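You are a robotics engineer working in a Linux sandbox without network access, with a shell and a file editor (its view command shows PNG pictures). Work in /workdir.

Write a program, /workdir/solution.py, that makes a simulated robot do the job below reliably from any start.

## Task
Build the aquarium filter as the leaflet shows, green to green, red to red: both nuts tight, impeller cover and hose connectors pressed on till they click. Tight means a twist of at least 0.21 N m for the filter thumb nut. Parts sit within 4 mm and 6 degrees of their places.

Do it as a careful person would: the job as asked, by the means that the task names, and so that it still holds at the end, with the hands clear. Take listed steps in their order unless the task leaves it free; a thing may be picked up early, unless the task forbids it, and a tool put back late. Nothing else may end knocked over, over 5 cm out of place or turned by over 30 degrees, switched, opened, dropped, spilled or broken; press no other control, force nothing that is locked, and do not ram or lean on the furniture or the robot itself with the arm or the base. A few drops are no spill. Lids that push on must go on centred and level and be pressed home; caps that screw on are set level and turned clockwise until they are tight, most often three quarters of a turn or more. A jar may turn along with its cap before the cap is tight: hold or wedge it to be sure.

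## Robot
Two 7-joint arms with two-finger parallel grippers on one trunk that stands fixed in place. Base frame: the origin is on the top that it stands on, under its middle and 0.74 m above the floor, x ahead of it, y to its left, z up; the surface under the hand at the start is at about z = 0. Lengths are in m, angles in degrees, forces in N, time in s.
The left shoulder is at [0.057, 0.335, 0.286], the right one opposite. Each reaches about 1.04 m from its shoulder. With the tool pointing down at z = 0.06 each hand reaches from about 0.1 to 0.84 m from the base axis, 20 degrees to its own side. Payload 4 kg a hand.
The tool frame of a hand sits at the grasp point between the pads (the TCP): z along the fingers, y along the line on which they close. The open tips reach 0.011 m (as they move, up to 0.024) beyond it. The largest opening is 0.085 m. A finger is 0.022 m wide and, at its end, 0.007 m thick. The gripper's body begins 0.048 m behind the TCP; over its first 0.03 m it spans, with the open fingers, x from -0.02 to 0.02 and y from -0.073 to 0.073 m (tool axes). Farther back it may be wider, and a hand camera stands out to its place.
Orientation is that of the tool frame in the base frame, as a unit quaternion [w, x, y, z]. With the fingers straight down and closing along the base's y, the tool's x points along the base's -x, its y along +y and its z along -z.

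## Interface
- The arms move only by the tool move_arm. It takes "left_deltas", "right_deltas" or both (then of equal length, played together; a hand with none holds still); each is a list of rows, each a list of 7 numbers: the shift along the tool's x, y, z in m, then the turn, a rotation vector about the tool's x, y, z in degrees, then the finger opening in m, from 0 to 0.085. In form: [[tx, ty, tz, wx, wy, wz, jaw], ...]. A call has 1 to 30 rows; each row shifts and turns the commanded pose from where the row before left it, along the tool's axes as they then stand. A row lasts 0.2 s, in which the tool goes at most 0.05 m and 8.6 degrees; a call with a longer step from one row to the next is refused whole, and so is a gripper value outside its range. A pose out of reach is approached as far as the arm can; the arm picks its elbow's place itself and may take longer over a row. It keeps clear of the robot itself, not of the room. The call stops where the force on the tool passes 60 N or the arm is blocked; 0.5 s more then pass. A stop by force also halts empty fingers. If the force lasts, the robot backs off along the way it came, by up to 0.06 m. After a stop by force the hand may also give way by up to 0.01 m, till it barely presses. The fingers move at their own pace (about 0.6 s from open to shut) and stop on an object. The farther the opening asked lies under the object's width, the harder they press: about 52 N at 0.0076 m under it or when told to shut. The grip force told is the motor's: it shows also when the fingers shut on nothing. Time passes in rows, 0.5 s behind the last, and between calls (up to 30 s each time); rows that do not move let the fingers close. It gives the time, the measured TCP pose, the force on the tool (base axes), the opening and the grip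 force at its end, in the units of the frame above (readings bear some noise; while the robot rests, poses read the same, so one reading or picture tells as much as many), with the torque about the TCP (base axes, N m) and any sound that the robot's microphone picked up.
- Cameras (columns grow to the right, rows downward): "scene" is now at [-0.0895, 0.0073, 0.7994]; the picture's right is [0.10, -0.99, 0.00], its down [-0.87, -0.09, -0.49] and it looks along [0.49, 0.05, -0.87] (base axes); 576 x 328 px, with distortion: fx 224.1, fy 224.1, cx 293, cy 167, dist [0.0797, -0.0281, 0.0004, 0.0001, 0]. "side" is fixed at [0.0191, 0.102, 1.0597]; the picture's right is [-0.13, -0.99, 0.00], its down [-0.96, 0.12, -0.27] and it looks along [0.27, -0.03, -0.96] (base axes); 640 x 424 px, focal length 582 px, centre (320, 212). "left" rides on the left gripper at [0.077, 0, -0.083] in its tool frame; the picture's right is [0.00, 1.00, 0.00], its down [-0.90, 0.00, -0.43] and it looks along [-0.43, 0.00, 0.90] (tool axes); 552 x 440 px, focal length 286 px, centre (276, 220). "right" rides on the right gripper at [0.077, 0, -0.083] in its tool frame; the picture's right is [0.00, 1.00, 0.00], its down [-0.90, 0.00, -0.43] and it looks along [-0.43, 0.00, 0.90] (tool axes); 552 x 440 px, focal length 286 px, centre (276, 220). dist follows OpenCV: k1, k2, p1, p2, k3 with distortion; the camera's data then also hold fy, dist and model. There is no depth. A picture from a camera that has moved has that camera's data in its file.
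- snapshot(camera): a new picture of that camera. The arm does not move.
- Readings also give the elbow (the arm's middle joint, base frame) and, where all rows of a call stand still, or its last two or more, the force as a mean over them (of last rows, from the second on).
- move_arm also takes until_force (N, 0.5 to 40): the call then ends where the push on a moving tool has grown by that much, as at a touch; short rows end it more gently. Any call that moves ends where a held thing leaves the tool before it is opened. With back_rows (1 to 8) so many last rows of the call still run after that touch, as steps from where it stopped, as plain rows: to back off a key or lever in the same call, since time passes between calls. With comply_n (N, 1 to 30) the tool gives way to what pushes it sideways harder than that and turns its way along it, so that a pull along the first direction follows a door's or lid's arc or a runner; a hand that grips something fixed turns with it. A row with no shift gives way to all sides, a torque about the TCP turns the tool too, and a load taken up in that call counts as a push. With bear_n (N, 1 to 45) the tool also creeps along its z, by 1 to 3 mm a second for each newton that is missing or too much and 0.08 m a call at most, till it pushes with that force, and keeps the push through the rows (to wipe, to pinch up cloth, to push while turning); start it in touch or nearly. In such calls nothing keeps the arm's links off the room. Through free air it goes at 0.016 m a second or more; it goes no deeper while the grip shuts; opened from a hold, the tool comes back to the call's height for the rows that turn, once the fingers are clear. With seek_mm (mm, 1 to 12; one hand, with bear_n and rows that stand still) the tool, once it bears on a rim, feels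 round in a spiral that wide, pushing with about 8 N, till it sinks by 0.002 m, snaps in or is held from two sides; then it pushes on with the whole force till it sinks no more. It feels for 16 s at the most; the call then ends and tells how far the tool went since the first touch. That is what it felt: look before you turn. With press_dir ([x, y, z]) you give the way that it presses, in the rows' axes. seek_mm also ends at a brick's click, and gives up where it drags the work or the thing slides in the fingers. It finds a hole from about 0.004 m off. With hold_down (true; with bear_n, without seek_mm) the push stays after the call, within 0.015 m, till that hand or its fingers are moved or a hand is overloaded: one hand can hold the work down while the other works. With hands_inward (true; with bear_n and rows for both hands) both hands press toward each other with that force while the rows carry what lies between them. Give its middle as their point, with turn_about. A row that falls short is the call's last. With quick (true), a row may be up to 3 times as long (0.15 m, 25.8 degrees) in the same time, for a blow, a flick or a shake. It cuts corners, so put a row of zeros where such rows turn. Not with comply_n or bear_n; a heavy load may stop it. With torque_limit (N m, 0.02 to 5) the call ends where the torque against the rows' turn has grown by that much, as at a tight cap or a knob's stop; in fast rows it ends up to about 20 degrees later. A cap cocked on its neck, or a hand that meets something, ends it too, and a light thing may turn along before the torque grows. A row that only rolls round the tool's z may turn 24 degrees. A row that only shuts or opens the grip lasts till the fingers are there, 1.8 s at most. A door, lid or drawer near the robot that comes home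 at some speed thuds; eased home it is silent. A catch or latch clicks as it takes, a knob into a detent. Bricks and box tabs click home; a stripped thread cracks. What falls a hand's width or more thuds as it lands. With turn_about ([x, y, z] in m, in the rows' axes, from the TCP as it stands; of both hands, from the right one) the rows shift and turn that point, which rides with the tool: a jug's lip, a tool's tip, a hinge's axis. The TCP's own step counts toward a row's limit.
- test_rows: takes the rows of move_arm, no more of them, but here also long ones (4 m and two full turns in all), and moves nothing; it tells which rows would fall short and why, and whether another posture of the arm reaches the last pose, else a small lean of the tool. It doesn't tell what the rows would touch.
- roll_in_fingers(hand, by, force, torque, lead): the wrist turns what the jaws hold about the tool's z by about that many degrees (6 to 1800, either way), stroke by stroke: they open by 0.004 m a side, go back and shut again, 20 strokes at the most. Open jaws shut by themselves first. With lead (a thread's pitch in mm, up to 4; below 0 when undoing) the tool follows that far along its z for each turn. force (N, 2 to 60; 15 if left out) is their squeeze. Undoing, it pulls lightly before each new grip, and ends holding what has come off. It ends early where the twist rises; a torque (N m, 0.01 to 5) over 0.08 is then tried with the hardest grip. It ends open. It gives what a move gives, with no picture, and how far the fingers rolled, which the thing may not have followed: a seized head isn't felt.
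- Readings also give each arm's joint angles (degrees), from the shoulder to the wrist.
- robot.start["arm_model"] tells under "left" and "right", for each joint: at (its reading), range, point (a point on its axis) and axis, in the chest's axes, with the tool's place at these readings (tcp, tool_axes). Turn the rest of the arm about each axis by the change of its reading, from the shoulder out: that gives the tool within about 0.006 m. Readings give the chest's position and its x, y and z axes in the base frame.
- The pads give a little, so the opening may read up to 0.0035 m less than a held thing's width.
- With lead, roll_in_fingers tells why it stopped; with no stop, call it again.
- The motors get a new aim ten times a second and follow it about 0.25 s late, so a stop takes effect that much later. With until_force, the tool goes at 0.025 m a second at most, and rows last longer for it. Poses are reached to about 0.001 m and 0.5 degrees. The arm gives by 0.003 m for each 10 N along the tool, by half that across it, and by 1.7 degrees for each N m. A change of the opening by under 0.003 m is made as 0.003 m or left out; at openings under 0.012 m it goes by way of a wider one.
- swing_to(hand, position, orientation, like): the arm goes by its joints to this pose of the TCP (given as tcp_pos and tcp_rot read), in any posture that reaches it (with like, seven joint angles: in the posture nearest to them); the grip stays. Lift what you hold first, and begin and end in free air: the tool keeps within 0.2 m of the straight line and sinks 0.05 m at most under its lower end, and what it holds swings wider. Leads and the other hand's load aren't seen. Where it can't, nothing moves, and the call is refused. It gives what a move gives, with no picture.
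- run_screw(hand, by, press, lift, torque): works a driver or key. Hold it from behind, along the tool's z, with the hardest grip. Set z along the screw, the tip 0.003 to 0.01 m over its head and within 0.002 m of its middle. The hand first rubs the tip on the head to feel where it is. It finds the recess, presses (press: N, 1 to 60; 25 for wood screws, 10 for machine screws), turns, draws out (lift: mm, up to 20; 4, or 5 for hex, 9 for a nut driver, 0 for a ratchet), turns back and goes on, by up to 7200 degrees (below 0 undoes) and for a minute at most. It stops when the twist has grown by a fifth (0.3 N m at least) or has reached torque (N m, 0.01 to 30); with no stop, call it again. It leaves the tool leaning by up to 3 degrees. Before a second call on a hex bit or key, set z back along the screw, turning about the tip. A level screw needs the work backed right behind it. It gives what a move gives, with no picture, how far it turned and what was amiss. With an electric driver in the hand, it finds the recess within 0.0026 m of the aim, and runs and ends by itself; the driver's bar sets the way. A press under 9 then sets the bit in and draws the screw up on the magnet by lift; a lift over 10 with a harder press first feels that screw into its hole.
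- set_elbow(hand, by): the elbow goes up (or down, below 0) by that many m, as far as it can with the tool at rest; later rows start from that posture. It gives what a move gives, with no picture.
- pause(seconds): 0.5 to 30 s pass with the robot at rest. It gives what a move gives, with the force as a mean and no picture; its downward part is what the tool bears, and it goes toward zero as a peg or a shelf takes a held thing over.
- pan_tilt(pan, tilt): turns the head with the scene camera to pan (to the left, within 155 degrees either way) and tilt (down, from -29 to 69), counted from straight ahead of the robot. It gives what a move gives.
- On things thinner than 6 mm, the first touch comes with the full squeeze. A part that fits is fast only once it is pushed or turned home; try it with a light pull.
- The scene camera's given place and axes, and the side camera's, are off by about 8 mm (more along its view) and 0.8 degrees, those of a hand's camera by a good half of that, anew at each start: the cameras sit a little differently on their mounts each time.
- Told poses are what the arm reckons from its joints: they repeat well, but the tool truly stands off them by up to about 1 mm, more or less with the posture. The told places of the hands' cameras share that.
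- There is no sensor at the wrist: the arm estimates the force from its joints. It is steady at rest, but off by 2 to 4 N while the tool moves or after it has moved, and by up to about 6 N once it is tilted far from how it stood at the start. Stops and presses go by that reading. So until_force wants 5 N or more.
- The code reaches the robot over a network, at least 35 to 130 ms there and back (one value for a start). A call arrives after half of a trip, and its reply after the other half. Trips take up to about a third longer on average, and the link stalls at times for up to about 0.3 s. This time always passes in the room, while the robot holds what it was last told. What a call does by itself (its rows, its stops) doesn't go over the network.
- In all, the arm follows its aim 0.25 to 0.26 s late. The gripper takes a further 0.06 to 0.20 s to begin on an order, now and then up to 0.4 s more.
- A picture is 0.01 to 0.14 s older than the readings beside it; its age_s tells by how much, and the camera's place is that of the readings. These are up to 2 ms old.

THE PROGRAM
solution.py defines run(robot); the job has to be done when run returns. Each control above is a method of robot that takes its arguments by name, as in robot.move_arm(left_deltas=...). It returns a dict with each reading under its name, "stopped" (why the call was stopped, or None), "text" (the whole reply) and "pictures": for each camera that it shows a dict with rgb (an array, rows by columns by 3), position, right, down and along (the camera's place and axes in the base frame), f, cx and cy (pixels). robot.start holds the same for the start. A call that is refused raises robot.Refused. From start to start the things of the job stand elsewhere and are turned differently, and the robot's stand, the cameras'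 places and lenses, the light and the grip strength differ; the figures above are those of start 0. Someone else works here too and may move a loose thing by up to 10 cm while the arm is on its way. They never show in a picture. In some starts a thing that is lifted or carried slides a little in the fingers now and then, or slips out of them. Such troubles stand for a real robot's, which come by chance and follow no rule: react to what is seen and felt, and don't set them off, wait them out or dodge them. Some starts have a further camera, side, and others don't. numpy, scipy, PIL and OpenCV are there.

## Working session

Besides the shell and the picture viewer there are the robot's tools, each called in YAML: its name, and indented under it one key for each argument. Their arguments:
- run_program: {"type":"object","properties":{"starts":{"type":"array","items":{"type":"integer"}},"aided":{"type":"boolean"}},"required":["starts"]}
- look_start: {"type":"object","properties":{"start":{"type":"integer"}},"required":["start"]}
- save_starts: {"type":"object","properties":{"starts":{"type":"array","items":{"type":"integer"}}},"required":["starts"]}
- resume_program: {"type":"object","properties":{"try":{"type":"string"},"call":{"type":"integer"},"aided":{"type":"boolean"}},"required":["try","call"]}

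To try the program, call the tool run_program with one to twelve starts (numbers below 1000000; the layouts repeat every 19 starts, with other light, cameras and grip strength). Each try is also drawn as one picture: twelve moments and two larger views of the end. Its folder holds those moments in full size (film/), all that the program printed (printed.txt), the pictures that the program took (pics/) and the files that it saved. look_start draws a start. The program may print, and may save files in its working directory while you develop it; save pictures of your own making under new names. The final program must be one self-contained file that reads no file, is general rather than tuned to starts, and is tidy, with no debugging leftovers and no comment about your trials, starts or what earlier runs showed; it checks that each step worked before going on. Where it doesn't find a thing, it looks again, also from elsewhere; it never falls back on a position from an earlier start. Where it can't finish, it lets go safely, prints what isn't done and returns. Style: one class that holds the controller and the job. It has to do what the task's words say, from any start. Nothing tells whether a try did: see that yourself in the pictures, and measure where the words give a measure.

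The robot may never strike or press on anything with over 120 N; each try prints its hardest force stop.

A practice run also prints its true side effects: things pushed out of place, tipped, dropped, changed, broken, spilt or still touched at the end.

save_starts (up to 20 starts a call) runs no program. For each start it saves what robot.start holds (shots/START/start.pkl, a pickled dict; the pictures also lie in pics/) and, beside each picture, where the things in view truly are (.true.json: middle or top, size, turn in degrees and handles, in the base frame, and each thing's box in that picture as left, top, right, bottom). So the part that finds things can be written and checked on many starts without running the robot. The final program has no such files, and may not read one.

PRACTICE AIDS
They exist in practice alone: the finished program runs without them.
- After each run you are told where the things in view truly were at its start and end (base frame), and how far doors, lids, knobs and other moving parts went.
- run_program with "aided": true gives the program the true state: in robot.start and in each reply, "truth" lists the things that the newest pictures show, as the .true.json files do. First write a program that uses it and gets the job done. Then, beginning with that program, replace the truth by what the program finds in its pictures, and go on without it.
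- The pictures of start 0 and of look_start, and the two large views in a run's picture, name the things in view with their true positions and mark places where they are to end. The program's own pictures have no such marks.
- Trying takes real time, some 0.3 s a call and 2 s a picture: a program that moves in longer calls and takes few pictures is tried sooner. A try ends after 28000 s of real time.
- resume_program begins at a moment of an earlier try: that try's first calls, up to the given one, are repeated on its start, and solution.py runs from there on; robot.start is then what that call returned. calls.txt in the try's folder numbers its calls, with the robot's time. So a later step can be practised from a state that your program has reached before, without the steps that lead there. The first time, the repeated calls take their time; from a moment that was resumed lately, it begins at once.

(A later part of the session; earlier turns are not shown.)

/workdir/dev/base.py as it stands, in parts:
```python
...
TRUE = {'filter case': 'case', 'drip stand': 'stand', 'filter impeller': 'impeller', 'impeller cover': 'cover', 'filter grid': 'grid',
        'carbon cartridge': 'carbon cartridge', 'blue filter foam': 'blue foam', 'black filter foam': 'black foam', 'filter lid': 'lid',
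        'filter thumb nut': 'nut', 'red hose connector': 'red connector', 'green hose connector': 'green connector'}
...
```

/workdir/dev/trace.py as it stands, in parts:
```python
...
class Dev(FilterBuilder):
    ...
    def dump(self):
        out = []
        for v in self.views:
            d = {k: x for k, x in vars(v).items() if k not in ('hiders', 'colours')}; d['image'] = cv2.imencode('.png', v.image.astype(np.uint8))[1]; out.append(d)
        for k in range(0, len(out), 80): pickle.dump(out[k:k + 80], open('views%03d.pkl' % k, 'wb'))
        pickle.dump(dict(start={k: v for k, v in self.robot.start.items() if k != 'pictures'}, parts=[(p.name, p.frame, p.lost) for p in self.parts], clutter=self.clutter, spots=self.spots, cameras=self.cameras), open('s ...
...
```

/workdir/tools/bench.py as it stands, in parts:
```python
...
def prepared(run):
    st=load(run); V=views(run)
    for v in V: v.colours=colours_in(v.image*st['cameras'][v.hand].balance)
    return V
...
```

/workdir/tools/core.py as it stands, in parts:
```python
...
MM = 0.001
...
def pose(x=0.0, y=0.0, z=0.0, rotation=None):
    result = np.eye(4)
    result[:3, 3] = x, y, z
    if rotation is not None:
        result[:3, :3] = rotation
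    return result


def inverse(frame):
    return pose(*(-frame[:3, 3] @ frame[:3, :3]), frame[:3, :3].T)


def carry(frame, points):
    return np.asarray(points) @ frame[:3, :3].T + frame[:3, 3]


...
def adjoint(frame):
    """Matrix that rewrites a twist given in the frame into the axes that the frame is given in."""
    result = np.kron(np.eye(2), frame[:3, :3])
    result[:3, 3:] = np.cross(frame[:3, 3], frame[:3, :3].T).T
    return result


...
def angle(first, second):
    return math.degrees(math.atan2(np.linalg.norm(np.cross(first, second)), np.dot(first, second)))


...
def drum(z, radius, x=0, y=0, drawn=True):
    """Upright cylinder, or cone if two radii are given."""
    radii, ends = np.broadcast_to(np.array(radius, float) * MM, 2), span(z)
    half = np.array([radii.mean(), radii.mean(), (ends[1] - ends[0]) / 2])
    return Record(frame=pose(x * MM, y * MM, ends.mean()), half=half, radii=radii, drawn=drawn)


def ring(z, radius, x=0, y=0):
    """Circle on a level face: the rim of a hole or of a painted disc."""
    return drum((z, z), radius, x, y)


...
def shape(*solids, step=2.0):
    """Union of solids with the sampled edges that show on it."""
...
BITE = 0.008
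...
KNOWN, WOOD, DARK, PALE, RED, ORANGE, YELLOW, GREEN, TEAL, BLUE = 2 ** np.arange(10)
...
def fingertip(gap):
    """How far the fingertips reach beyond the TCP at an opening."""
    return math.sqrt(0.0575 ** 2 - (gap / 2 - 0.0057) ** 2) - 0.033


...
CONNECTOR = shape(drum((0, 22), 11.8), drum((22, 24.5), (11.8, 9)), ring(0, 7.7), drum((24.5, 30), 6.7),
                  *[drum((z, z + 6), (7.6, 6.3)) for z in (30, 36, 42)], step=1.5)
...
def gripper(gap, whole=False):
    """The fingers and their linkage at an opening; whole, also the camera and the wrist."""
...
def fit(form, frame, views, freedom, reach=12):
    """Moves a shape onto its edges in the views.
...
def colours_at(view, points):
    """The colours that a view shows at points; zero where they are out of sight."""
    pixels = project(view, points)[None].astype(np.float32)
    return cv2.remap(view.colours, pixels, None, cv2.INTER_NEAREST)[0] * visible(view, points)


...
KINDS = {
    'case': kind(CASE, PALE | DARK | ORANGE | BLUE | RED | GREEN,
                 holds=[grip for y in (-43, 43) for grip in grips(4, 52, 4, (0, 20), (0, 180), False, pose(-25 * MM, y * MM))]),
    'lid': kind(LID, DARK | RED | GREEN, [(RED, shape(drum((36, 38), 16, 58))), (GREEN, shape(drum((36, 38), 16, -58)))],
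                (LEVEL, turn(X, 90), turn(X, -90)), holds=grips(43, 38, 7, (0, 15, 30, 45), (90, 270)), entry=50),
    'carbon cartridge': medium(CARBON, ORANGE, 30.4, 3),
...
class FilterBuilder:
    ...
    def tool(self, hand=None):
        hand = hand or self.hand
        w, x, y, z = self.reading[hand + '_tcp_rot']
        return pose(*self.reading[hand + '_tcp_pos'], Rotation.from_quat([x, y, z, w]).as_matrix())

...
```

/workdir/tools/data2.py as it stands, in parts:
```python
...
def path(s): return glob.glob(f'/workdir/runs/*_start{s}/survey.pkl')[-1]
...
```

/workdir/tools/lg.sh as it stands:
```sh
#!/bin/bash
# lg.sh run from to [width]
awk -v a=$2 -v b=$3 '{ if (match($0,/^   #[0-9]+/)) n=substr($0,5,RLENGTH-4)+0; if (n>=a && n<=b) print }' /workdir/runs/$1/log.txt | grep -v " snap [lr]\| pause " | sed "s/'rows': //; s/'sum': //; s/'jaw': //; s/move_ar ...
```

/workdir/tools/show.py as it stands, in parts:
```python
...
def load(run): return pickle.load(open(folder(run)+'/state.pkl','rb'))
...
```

View /workdir/view/a.png

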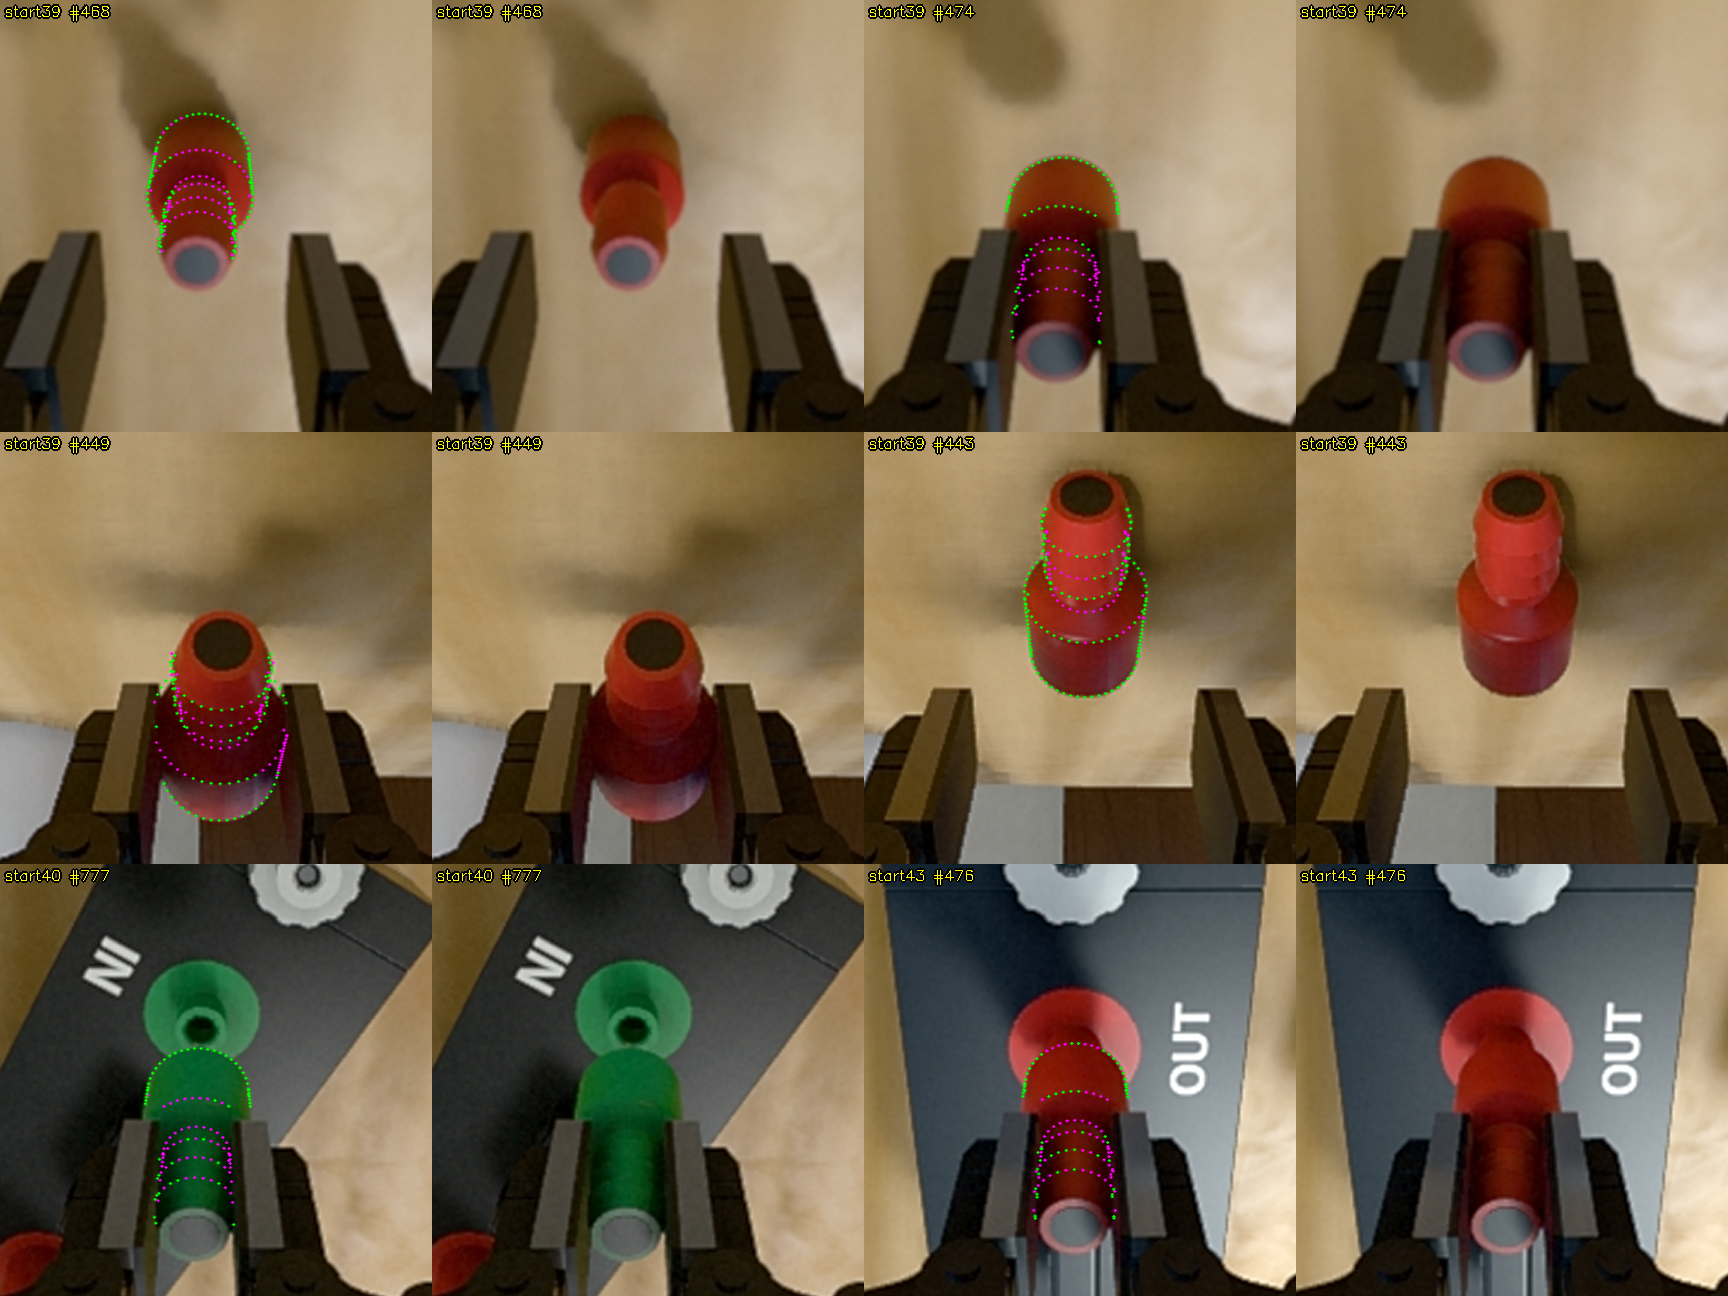

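```bash
cd /workdir/tools && cat > b5.py <<'E'
from bench import *
RUNS=['015_start%d'%s for s in (39,40,43,53,55,57)]
def conn_events():
    if os.path.exists('/tmp/conn.pkl'): return pickle.load(open('/tmp/conn.pkl','rb'))
    out=[]
    for run in RUNS:
        for v in prepared(run):
            if len(v.notes)>3: continue
            for form,frame in v.notes:
                if abs(form.solids[0].half[0]-.0118)>1e-4: continue
                c=carry(frame,[0,0,.024]); T=[t for t in v.truth or [] if 'connector' in t['name']]
                if not T: continue
                t=min(T,key=lambda t:np.linalg.norm(c-t['centre']))
                if np.linalg.norm(c-t['centre'])>0.012: continue
                v2=Record(**{k:x for k,x in vars(v).items() if k not in('notes','hiders','others')}); v2.image=v.image.astype(np.uint8)
                out.append(Record(run=run,v=v2,frame=frame,t=t,name=TRUE[t['name']],held=getattr(v,'held',None) is not None and np.allclose(v.held,frame)))
    pickle.dump(out,open('/tmp/conn.pkl','wb')); return out
E=conn_events()
def view_of(e): return Record(**{**vars(e.v),'image':e.v.image.astype(np.float32),'hiders':[(gripper(e.v.gap),e.v.tool)]})
def model(r=11.8,h=22,rb=7.3,rt=6.3,rh=4.8,top=48,rs=7.7,zb=42,drawn=True):
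    return shape(drum((0,h),r),drum((h,24.5),(r,9),drawn=False),ring(0,rs),drum((24.5,top),rt,drawn=False),drum((28,zb),rb,drawn=drawn),ring(top,rt),ring(top,rh),step=1.5)
def evaluate(form,label,sub=3):
    rng=np.random.default_rng(0); R=collections.defaultdict(list)
    for e in E[::sub]:
        v=view_of(e); start=pose(*(e.t['centre']-carry(e.frame,[0,0,.024])))@e.frame
        f=fit(form,start,[v],np.diag([.001]*3+[.02,.02,0])[:5],6)
        if e.held: 
            pin=v.tool@pose(z=fingertip(v.gap)-BITE); fr=np.diag([0.002, 0.0002, 0.002, *np.radians([0.3, 2.5, 0.5])])@adjoint(inverse(inverse(pin)@start)).T; f=fit(form,start,[v],fr,8)
        d=(carry(f.frame,[0,0,.024])-e.t['centre'])/MM; ray=carry(f.frame,[0,0,.024])-v.frame[:3,3]; ray/=np.linalg.norm(ray)
        R[('held' if e.held else 'free')+('-up' if e.t['tilt']<30 and abs(v.tool[2,2])>.95 else '-other')].append((np.linalg.norm(d),d@ray,angle(f.frame[:3,2],Z)-e.t['tilt'],f.score))
    print(label,'|'.join(' %s n%d err %.1f/%.1f ray %.1f tilt %.1f score %.2f/%.2f '%(k,len(r),np.median(r,0)[0],np.max(r,0)[0],np.mean(r,0)[1],np.std(r,0)[2],np.mean(r,0)[3],np.min(r,0)[3]) for k,r in sorted(R.items())),flush=True)
if __name__=='__main__':
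    print(len(E)); H=collections.defaultdict(collections.Counter); names='KNOWN WOOD DARK PALE RED ORANGE YELLOW GREEN TEAL BLUE'.split()
    for e in E:
        p=KINDS[e.name].skin; c=colours_at(view_of(e),carry(e.frame,.8*p+.2*p.mean(0)))
        H[e.run,e.name,e.held].update(names[int(np.log2(x))] for x in c if x)
    for k,h in H.items(): n=sum(h.values()); print(k,{a:round(b/n,2) for a,b in h.most_common(4)})
    evaluate(CONNECTOR,'old'); evaluate(model(),'new'); evaluate(model(drawn=False),'nobarb')
    for kw in (dict(rt=6),dict(rt=6.6),dict(rh=4.4),dict(rh=5.2),dict(rb=7),dict(rb=7.6),dict(r=11.5),dict(r=12.1),dict(h=21),dict(h=23),dict(top=47.3)): evaluate(model(**kw),str(kw))
E
OMP_NUM_THREADS=1 python3 b5.py
```

```text
345
('015_start39', 'red connector', False) {'RED': 0.74, 'ORANGE': 0.2, 'DARK': 0.05, 'PALE': 0.0}
('015_start39', 'red connector', True) {'RED': 0.68, 'DARK': 0.26, 'ORANGE': 0.06, 'PALE': 0.0}
('015_start40', 'red connector', False) {'RED': 0.83, 'ORANGE': 0.14, 'PALE': 0.02, 'DARK': 0.01}
('015_start40', 'red connector', True) {'RED': 0.72, 'DARK': 0.17, 'ORANGE': 0.08, 'PALE': 0.03}
('015_start40', 'green connector', False) {'GREEN': 0.91, 'DARK': 0.08, 'PALE': 0.01}
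('015_start40', 'green connector', True) {'GREEN': 0.62, 'DARK': 0.35, 'PALE': 0.03, 'TEAL': 0.0}
('015_start43', 'red connector', False) {'RED': 0.8, 'ORANGE': 0.15, 'DARK': 0.03, 'PALE': 0.02}
('015_start43', 'red connector', True) {'RED': 0.63, 'DARK': 0.32, 'ORANGE': 0.03, 'PALE': 0.02}
('015_start43', 'green connector', False) {'GREEN': 0.96, 'DARK': 0.02, 'PALE': 0.02}
('015_start43', 'green connector', True) {'GREEN': 0.58, 'DARK': 0.4, 'PALE': 0.02}
('015_start53', 'red connector', False) {'RED': 0.98, 'ORANGE': 0.02, 'PALE': 0.0, 'DARK': 0.0}
('015_start53', 'red connector', True) {'RED': 0.89, 'DARK': 0.05, 'ORANGE': 0.04, 'PALE': 0.02}
('015_start53', 'green connector', False) {'GREEN': 0.9, 'PALE': 0.08, 'DARK': 0.01}
('015_start55', 'red connector', False) {'RED': 0.82, 'ORANGE': 0.15, 'DARK': 0.02, 'PALE': 0.01}
('015_start55', 'red connector', True) {'RED': 0.68, 'DARK': 0.26, 'ORANGE': 0.04, 'PALE': 0.01}
('015_start57', 'red connector', False) {'RED': 0.98, 'PALE': 0.01, 'ORANGE': 0.0, 'DARK': 0.0}
('015_start57', 'red connector', True) {'RED': 0.8, 'DARK': 0.11, 'ORANGE': 0.07, 'PALE': 0.01}
old  free-other n63 err 0.7/1.9 ray -0.1 tilt 0.8 score 0.42/0.00 | free-up n25 err 1.1/2.5 ray -0.3 tilt 0.5 score 0.57/0.47 | held-other n12 err 1.8/5.4 ray -2.1 tilt 0.9 score 0.59/0.49 | held-up n15 err 2.6/4.0 ray -2.6 tilt 0.5 score 0.45/0.36 
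new  free-other n63 err 0.6/1.7 ray -0.0 tilt 0.8 score 0.46/0.00 | free-up n25 err 1.2/2.6 ray 0.0 tilt 0.5 score 0.66/0.52 | held-other n12 err 1.5/2.4 ray -1.0 tilt 0.9 score 0.59/0.34 | held-up n15 err 0.6/1.1 ray 0.1 tilt 0.4 score 0.59/0.35 
nobarb  free-other n63 err 0.7/1.5 ray 0.0 tilt 0.7 score 0.51/0.00 | free-up n25 err 1.3/2.6 ray 0.4 tilt 0.4 score 0.72/0.55 | held-other n12 err 1.5/2.3 ray 0.0 tilt 0.6 score 0.69/0.42 | held-up n15 err 0.9/3.5 ray 0.4 tilt 0.4 score 0.74/0.45 
{'rt': 6}  free-other n63 err 0.7/1.7 ray -0.1 tilt 0.8 score 0.47/0.00 | free-up n25 err 1.1/2.6 ray -0.2 tilt 0.4 score 0.67/0.54 | held-other n12 err 1.8/3.0 ray -1.4 tilt 0.8 score 0.60/0.41 | held-up n15 err 1.4/2.6 ray -1.4 tilt 0.2 score 0.61/0.40 
{'rt': 6.6}  free-other n63 err 0.7/1.7 ray -0.0 tilt 0.8 score 0.46/0.00 | free-up n25 err 1.2/2.6 ray 0.1 tilt 0.5 score 0.63/0.50 | held-other n12 err 1.4/2.4 ray -1.0 tilt 1.2 score 0.59/0.38 | held-up n15 err 1.7/3.3 ray 0.6 tilt 1.0 score 0.56/0.39 
{'rh': 4.4}  free-other n63 err 0.6/1.7 ray -0.0 tilt 0.7 score 0.46/0.00 | free-up n25 err 1.1/2.5 ray -0.2 tilt 0.4 score 0.67/0.56 | held-other n12 err 1.7/4.2 ray -1.5 tilt 0.9 score 0.60/0.43 | held-up n15 err 0.9/1.8 ray -0.8 tilt 0.4 score 0.57/0.39 
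{'rh': 5.2}  free-other n63 err 0.7/1.7 ray -0.0 tilt 0.8 score 0.46/0.00 | free-up n25 err 1.3/2.6 ray -0.1 tilt 0.5 score 0.65/0.53 | held-other n12 err 1.5/2.5 ray -1.1 tilt 1.2 score 0.59/0.41 | held-up n15 err 1.2/3.3 ray -0.7 tilt 0.7 score 0.56/0.40 
{'rb': 7}  free-other n63 err 0.6/1.7 ray -0.0 tilt 0.7 score 0.47/0.00 | free-up n25 err 1.2/2.6 ray -0.2 tilt 0.5 score 0.63/0.50 | held-other n12 err 1.6/3.5 ray -1.2 tilt 1.1 score 0.58/0.35 | held-up n15 err 0.9/4.1 ray -1.0 tilt 0.6 score 0.57/0.35 
{'rb': 7.6}  free-other n63 err 0.6/1.7 ray 0.0 tilt 0.7 score 0.45/0.00 | free-up n25 err 1.2/2.6 ray 0.3 tilt 0.4 score 0.68/0.54 | held-other n12 err 1.1/2.1 ray -0.5 tilt 0.6 score 0.62/0.41 | held-up n15 err 0.6/1.1 ray -0.0 tilt 0.3 score 0.62/0.39 
{'r': 11.5}  free-other n63 err 0.7/2.8 ray -0.2 tilt 0.8 score 0.47/0.00 | free-up n25 err 1.3/2.6 ray -0.5 tilt 0.4 score 0.65/0.52 | held-other n12 err 2.9/4.6 ray -2.7 tilt 1.1 score 0.58/0.42 | held-up n15 err 1.1/4.2 ray -1.0 tilt 0.4 score 0.56/0.31 
{'r': 12.1}  free-other n63 err 0.7/2.1 ray 0.2 tilt 0.7 score 0.44/0.00 | free-up n25 err 1.3/2.5 ray 0.6 tilt 0.5 score 0.62/0.47 | held-other n12 err 1.2/3.1 ray -0.2 tilt 1.1 score 0.59/0.40 | held-up n15 err 1.3/2.6 ray 0.9 tilt 0.4 score 0.61/0.39 
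{'h': 21}  free-other n63 err 0.7/1.9 ray -0.0 tilt 0.8 score 0.46/0.00 | free-up n25 err 1.1/2.5 ray -0.1 tilt 0.5 score 0.65/0.53 | held-other n12 err 1.9/2.6 ray -1.2 tilt 0.9 score 0.56/0.33 | held-up n15 err 0.9/4.0 ray 0.1 tilt 0.4 score 0.60/0.41 
{'h': 23}  free-other n63 err 0.6/1.8 ray 0.0 tilt 0.8 score 0.44/0.00 | free-up n25 err 1.3/2.6 ray 0.1 tilt 0.4 score 0.64/0.49 | held-other n12 err 1.5/3.5 ray -1.3 tilt 1.1 score 0.56/0.32 | held-up n15 err 0.8/3.7 ray -0.3 tilt 0.5 score 0.60/0.37 
{'top': 47.3}  free-other n63 err 0.7/2.7 ray -0.2 tilt 0.9 score 0.47/0.00 | free-up n25 err 1.0/2.5 ray -0.1 tilt 0.4 score 0.65/0.52 | held-other n12 err 2.9/4.3 ray -2.2 tilt 1.2 score 0.59/0.42 | held-up n15 err 0.6/4.0 ray -0.4 tilt 0.5 score 0.61/0.38 
```

```bash
cd /workdir/tools && cat > b6.py <<'E'
from b5 import *
E[:]=[e for e in E if e.v.tool[2,3]<0.3]
def m2(r=11.8,h=22,rb=7.6,rt=6.3,rh=4.7,z0=24.5,zb=42,sides=False,cone=False,rc=9):
    s=shape(drum((0,h),r),drum((h,24.5),(r,rc),drawn=False),ring(0,7.7),drum((24.5,42),6.7,drawn=False),drum((42,48),(7.6,rt),drawn=cone),drum((z0,zb),rb,drawn=not sides),ring(48,rt),ring(48,rh),step=1.5)
    if sides: s.solids[5].drawn=True
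    return s
print(len(E))
for kw in ({},dict(sides=True,z0=29),dict(z0=29),dict(z0=36),dict(z0=36,sides=True),dict(z0=30,sides=True,cone=True),dict(z0=30,sides=True,rb=7.4),dict(z0=30,sides=True,r=11.95),dict(z0=30,sides=True,h=21.5)): evaluate(m2(**kw),str(kw),1)
E
OMP_NUM_THREADS=1 python3 b6.py | sed 's/free-other/fo/; s/free-up/fu/; s/held-other/ho/; s/held-up/hu/'
```

```text
167
{}  fo n36 err 0.9/1.9 ray -0.2 tilt 0.9 score 0.66/0.54 | fu n44 err 0.9/1.5 ray 0.4 tilt 0.2 score 0.66/0.50 | ho n33 err 1.2/2.2 ray -0.4 tilt 0.8 score 0.59/0.40 | hu n54 err 0.7/2.4 ray -0.2 tilt 0.4 score 0.59/0.36 
{'sides': True, 'z0': 29}  fo n36 err 0.8/2.0 ray -0.1 tilt 1.0 score 0.74/0.64 | fu n44 err 1.0/1.6 ray 0.5 tilt 0.2 score 0.74/0.54 | ho n33 err 1.4/2.2 ray -0.2 tilt 1.0 score 0.66/0.48 | hu n54 err 0.8/4.4 ray 0.2 tilt 0.4 score 0.73/0.44 
{'z0': 29}  fo n36 err 0.8/1.9 ray -0.2 tilt 1.0 score 0.70/0.57 | fu n44 err 0.9/1.5 ray 0.3 tilt 0.2 score 0.70/0.54 | ho n33 err 1.2/2.0 ray -0.4 tilt 1.0 score 0.62/0.45 | hu n54 err 0.7/2.0 ray 0.1 tilt 0.4 score 0.62/0.40 
{'z0': 36}  fo n36 err 1.0/2.0 ray -0.4 tilt 0.8 score 0.70/0.56 | fu n44 err 0.9/1.6 ray 0.2 tilt 0.2 score 0.67/0.50 | ho n33 err 1.2/2.3 ray -0.6 tilt 0.9 score 0.63/0.45 | hu n54 err 0.8/1.7 ray -0.4 tilt 0.3 score 0.62/0.42 
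{'z0': 36, 'sides': True}  fo n36 err 0.8/2.0 ray -0.2 tilt 1.0 score 0.75/0.63 | fu n44 err 0.9/1.6 ray 0.4 tilt 0.2 score 0.75/0.55 | ho n33 err 1.6/4.7 ray -0.3 tilt 1.0 score 0.68/0.43 | hu n54 err 0.8/4.4 ray 0.2 tilt 0.4 score 0.73/0.44 
{'z0': 30, 'sides': True, 'cone': True}  fo n36 err 0.8/2.0 ray -0.2 tilt 1.0 score 0.74/0.64 | fu n44 err 0.9/1.6 ray 0.4 tilt 0.2 score 0.74/0.54 | ho n33 err 1.3/2.1 ray -0.3 tilt 0.9 score 0.66/0.50 | hu n54 err 0.8/4.1 ray 0.1 tilt 0.4 score 0.73/0.44 
{'z0': 30, 'sides': True, 'rb': 7.4}  fo n36 err 0.9/2.1 ray -0.3 tilt 1.0 score 0.75/0.64 | fu n44 err 0.9/1.5 ray 0.4 tilt 0.2 score 0.74/0.54 | ho n33 err 1.3/2.5 ray -0.4 tilt 1.0 score 0.66/0.46 | hu n54 err 0.8/3.5 ray 0.2 tilt 0.4 score 0.73/0.44 
{'z0': 30, 'sides': True, 'r': 11.95}  fo n36 err 1.1/1.9 ray 0.3 tilt 1.0 score 0.75/0.63 | fu n44 err 1.2/1.9 ray 0.9 tilt 0.2 score 0.74/0.53 | ho n33 err 1.6/2.7 ray 0.4 tilt 1.0 score 0.68/0.48 | hu n54 err 1.0/2.6 ray 0.6 tilt 0.4 score 0.74/0.48 
{'z0': 30, 'sides': True, 'h': 21.5}  fo n36 err 0.9/2.0 ray -0.3 tilt 0.8 score 0.74/0.61 | fu n44 err 0.9/1.5 ray 0.4 tilt 0.2 score 0.75/0.57 | ho n33 err 1.4/2.3 ray -0.5 tilt 0.8 score 0.65/0.47 | hu n54 err 0.8/4.2 ray 0.2 tilt 0.4 score 0.73/0.44 
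```

```bash
cd /workdir && tools/lg.sh 015_start43 476 556 200 | grep -v "^ at\|swing_to" | tail -32; echo; tools/lg.sh 015_start53 462 490 230 | grep -v "^ at"
```

```text
 #526 t1282 l {1, [0.0, 0.0, 0.0], 9.0} -> [219.2, -260.6, 50.8] F [0.0, 1.4, 2.2] gap 15.7 32N 
 #527 t1284 l {3, [-0.6, 0.0, -30.0], 9.0} -> [219.1, -260.0, 80.8] F [-1.4, 2.8, -0.6] gap 15.7 32N 
load red connector score 0.49 fill 0.45 n 102 tries 2 change (-0.72 -0.01 -2.03 | -0.02 0.90 0.01) ERR 0.7 -0.7 2.2 tilt 0/0
 #530 t1288 l {4, [-2.3, 0.0, -119.0], 9.0} -> [219.7, -259.9, 200.2] F [-1.2, 1.3, -1.1] gap 15.7 32N 
 #532 t1292 l {1, [-0.1, -0.0, -1.4, -0.0, -0.0, -0.0], 9.0} -> [199.4, -88.5, 201.2] F [-1.0, 2.0, 0.4] gap 15.7 31N 
load red connector score 0.47 fill 0.57 n 103 tries 2 change (-0.35 -0.04 0.94 | 0.01 -0.02 0.00) ERR 0.1 -0.5 1.6 tilt 0/0
track case score 0.80 fill 0.99 n 390 (0.16 -0.12 0.05 | -0.02 0.04 0.03) [191.5 -30.4 0.3 yaw -82.7 tilt 0.0] ERR -0.5 -0.4 0.3 tilt 0/0
 #535 t1296 l {1, [1.0, 0.1, 25.1, -0.0, -0.0, -0.0], 9.0} -> [199.1, -89.0, 176.3] F [-1.8, 0.7, -0.8] gap 15.7 32N 
load red connector score 0.43 fill 0.53 n 103 tries 2 change (1.04 0.00 -1.38 | -0.02 -0.40 -0.00) ERR -0.2 -1.9 2.3 tilt 0/0
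track case score 0.75 fill 0.99 n 376 (-0.20 0.21 -0.17 | -0.02 0.04 -0.03) [191.7 -30.2 0.1 yaw -82.8 tilt 0.0] ERR -0.3 -0.2 0.1 tilt 0/0
 #538 t1300 l {1, [-1.1, -0.2, 1.6, 0.0, 0.4, 0.0], 9.0} -> [198.8, -87.9, 175.1] F [-1.8, 1.0, 0.9] gap 15.7 32N 
load red connector score 0.42 fill 0.54 n 104 tries 2 change (0.67 0.01 -0.90 | -0.00 -0.36 0.00) ERR 0.7 -2.2 3.9 tilt 1/0 BAD
track case score 0.74 fill 0.99 n 375 (-0.26 0.08 0.16 | -0.02 0.04 0.02) [191.7 -30.0 0.3 yaw -82.8 tilt 0.1] ERR -0.2 -0.0 0.3 tilt 0/0
 #541 t1305 l {1, [-0.8, -0.2, 4.8, -0.0, 0.3, -0.0], 9.0} -> [199.2, -87.1, 169.3] F [-0.4, 1.8, -0.3] gap 15.7 32N 
 #542 t1308 l {'until_force': 6, 12, [0.0, -0.0, 11.3], 9.0} -> [199.4, -87.5, 165.0] F [-3.1, 0.9, 0.0] gap 15.7 32N STOP row 10 (left hand): force 
 #543 t1325 l {'bear_n': 8, 'press_dir': [0.0029177644222302263, -0.0004748252403276372, 0.9999956305863394], 'seek_mm': 2.5, 5, [0.0, 0.0, 0.0], 9.0} -> [199.2, -88.9, 160.2] F [2.4, 3.5, 7.6] gap 15
 #544 t1326 l {1, [0.0, -0.0, -2.3], 9.0} -> [199.0, -88.8, 160.2] F [2.1, 0.5, 2.1] gap 15.7 32N 
 #545 t1328 l {'until_force': 6, 7, [-0.0, 0.0, 6.2], 9.0} -> [198.9, -88.8, 160.2] F [1.5, 1.7, 1.2] gap 15.7 32N STOP row 5 (left hand): force 
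 #546 t1330 l {'bear_n': 14, 'press_dir': [-0.001663326352827105, 0.004150319120756094, 0.9999900040483606], 5, [0.0, 0.0, 0.0], 9.0} -> [198.8, -88.8, 160.2] F [1.9, 4.3, 14.3] gap 15.7 32N 
 #547 t1331 l {'bear_n': 24, 'press_dir': [-0.0019581194452861625, 0.009806598202490354, 0.9999499969498139], 5, [0.0, 0.0, 0.0], 9.0} -> [198.5, -90.8, 158.9] F [0.1, 4.7, 24.1] gap 15.4 32N 
 #548 t1333 l {'bear_n': 34, 'press_dir': [-0.00909632746778884, 0.010828389822033593, 0.9998999963998705], 5, [0.0, 0.0, 0.0], 9.0} -> [198.4, -92.1, 157.8] F [1.2, 5.2, 32.8] gap 15.4 32N 
 #549 t1335 l {'bear_n': 45, 'press_dir': [-0.010586222310668521, 0.012162255407363555, 0.9998699972699426], 5, [0.0, 0.0, 0.0], 9.0} -> [198.9, -91.8, 154.6] F [-0.5, 9.6, 45.4] gap 15.4 32N heard: s
 #550 t1336 l {1, [0.2, -0.2, -13.6], 9.0} -> [198.8, -91.7, 154.6] F [2.1, 3.3, 19.0] gap 15.4 32N 
 #551 t1337 l {1, [0.1, -0.0, -5.7], 9.0} -> [198.7, -91.6, 154.6] F [2.8, -1.2, 8.5] gap 15.4 33N 
 #552 t1338 l {1, [0.0, -0.0, -2.5], 9.0} -> [198.7, -91.7, 154.6] F [3.1, -1.4, 2.7] gap 15.4 33N 
 TRUTH #553 red hose connector now [0.199, -0.089, 0.131] -16.0 6 was [0.219, -0.259, 0.024]
 #553 t1339 l {1, [0.0, 0.0, 0.0], 22.4} -> [198.6, -91.6, 154.6] F [-1.9, 2.5, 1.8] gap 22.1 0N 
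 #554 t1341 l {3, [0.3, -0.3, -30.0], 22.4} -> [197.3, -88.6, 182.4] F [-2.2, 1.9, 0.2] gap 22.1 0N 
 #555 t1342 l {1, [3.2, -1.1, -2.2, 0.4, 0.9, -0.2], 22.4} -> [198.8, -92.1, 184.7] F [-0.2, 2.3, 1.5] gap 22.1 0N 
 #556 t1343 l {1, [0.3, -0.3, -30.0], 85.0} -> [198.8, -91.7, 214.6] F [-3.2, 2.1, 0.6] gap 85.1 0N 
===== green connector #556
pick green connector left lean 15 fits False cost 2.1 cpu 132

 #464 t1200 swing_to r {[0.4, -0.354, 0.32]} -> [399.7, -353.5, 320.1] F [-0.1, -2.1, 0.4] gap 85.3 0N 
stock 0s red connector [406.8 -315.1 15.6 yaw 91.4 tilt 101.5];
pick red connector right lean 60 fits False cost 1.2 cpu 123
 #467 t1209 swing_to r {[0.406, -0.29, 0.2]} -> [406.1, -289.9, 200.1] F [0.5, -1.1, 1.7] gap 85.3 0N 
 #468 t1211 r {3, [68.6, 0.5, 77.5, -0.0, 0.0, 0.0], 41.6} -> [405.7, -289.6, 95.9] F [0.5, -2.1, 1.2] gap 42.5 0N 
track red connector score 0.67 fill 0.97 n 148 (0.27 0.46 0.50 | -0.02 1.03 0.00) [407.3 -314.5 15.8 yaw 91.2 tilt 100.5] ERR 0.1 1.1 0.4 tilt 100/101
 #471 t1213 r {2, [29.5, 0.7, 33.1, 0.0, 1.0, 0.0], 41.6} -> [405.8, -289.4, 51.6] F [-1.4, 0.3, 1.5] gap 42.5 0N 
track red connector score 0.61 fill 0.96 n 159 (0.20 -0.12 -0.09 | 0.03 -0.20 -0.01) [407.2 -314.6 16.0 yaw 91.3 tilt 100.7] ERR -0.0 1.0 0.6 tilt 101/101
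 #474 t1216 r {1, [1.9, -0.1, 2.2, -0.0, -0.2, -0.0], 41.6} -> [406.2, -289.6, 49.4] F [-1.4, 0.5, 1.1] gap 42.5 0N 
 #475 t1218 r {'until_force': 8, 6, [14.3, 0.1, 16.7], 41.6} -> [406.1, -289.4, 26.8] F [0.2, -0.4, 1.2] gap 42.5 0N 
 #476 t1219 r {1, [0.0, 0.0, 0.0], 19.6} -> [406.2, -289.3, 26.7] F [0.3, -0.3, 1.3] gap 23.8 22N 
 #477 t1221 r {3, [-19.6, -0.1, -22.7], 19.6} -> [406.1, -288.9, 57.9] F [-0.5, 0.1, 0.1] gap 23.8 23N 
load red connector score 0.50 fill 0.89 n 138 tries 2 change (0.26 -0.01 -1.58 | -0.07 0.03 -0.31) ERR -0.2 1.4 0.9 tilt 101/101
set down [400.0 -290.0 0.0 yaw 90.0 tilt 0.0]
 #480 t1224 r {5, [-93.1, -0.7, -108.2], 19.6} -> [405.9, -289.0, 200.7] F [-1.0, -1.9, 1.1] gap 23.8 22N 
 #481 swing_to right {[0.4, -0.276, 0.2]} REFUSED it found no way there; nothing moved
 #482 swing_to right {[0.4, -0.276, 0.2]} REFUSED it found no way there; nothing moved
 #483 swing_to right {[0.4, -0.276, 0.2]} REFUSED it found no way there; nothing moved
 #484 swing_to right {[0.4, -0.276, 0.2]} REFUSED it found no way there; nothing moved
 #485 t1227 r {2, [-26.1, -0.2, -30.3], 19.6} -> [405.7, -289.1, 239.6] F [-0.9, -1.8, 1.3] gap 19.4 0N STOP heard: thud | row 2 (right hand): the held thing left the tool; the commanded pose is now the measured one {'heard': 'thu
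SETBACK #485 row 2 (right hand): the held thing left the tool; the commanded pose is now the measured one
 TRUTH #487 red hose connector now [0.719, -1.095, -0.729] 42.0 101 was [0.405, -0.292, 0.011]
 #487 t1230 r {1, [0.0, 0.0, 0.0], 85.0} -> [405.7, -289.0, 239.4] F [-0.8, -1.8, 1.4] gap 85.3 0N 
 #488 t1236 swing_to r {[0.367, -0.313, 0.32]} -> [367.2, -313.0, 320.0] F [-0.6, -0.5, 0.1] gap 85.3 0N 
```

```bash
cd /workdir && wc -l src/*.py dev/*.py && ls
```

```text
   201 src/a_geometry.py
    74 src/b_models.py
   137 src/c_fit.py
   180 src/d_find.py
    67 src/e_arm.py
   152 src/f_parts.py
   206 src/g_builder.py
   130 src/h_seeing.py
   386 src/i_job.py
     4 src/z_run.py
    44 dev/base.py
    37 dev/collect.py
    11 dev/collect2.py
   147 dev/exp1.py
    23 dev/exp2.py
    16 dev/exp3.py
     1 dev/model.py
    67 dev/trace.py
  1883 total
dev
pics
runs
shots
solution.py
src
start0
tools
view
```

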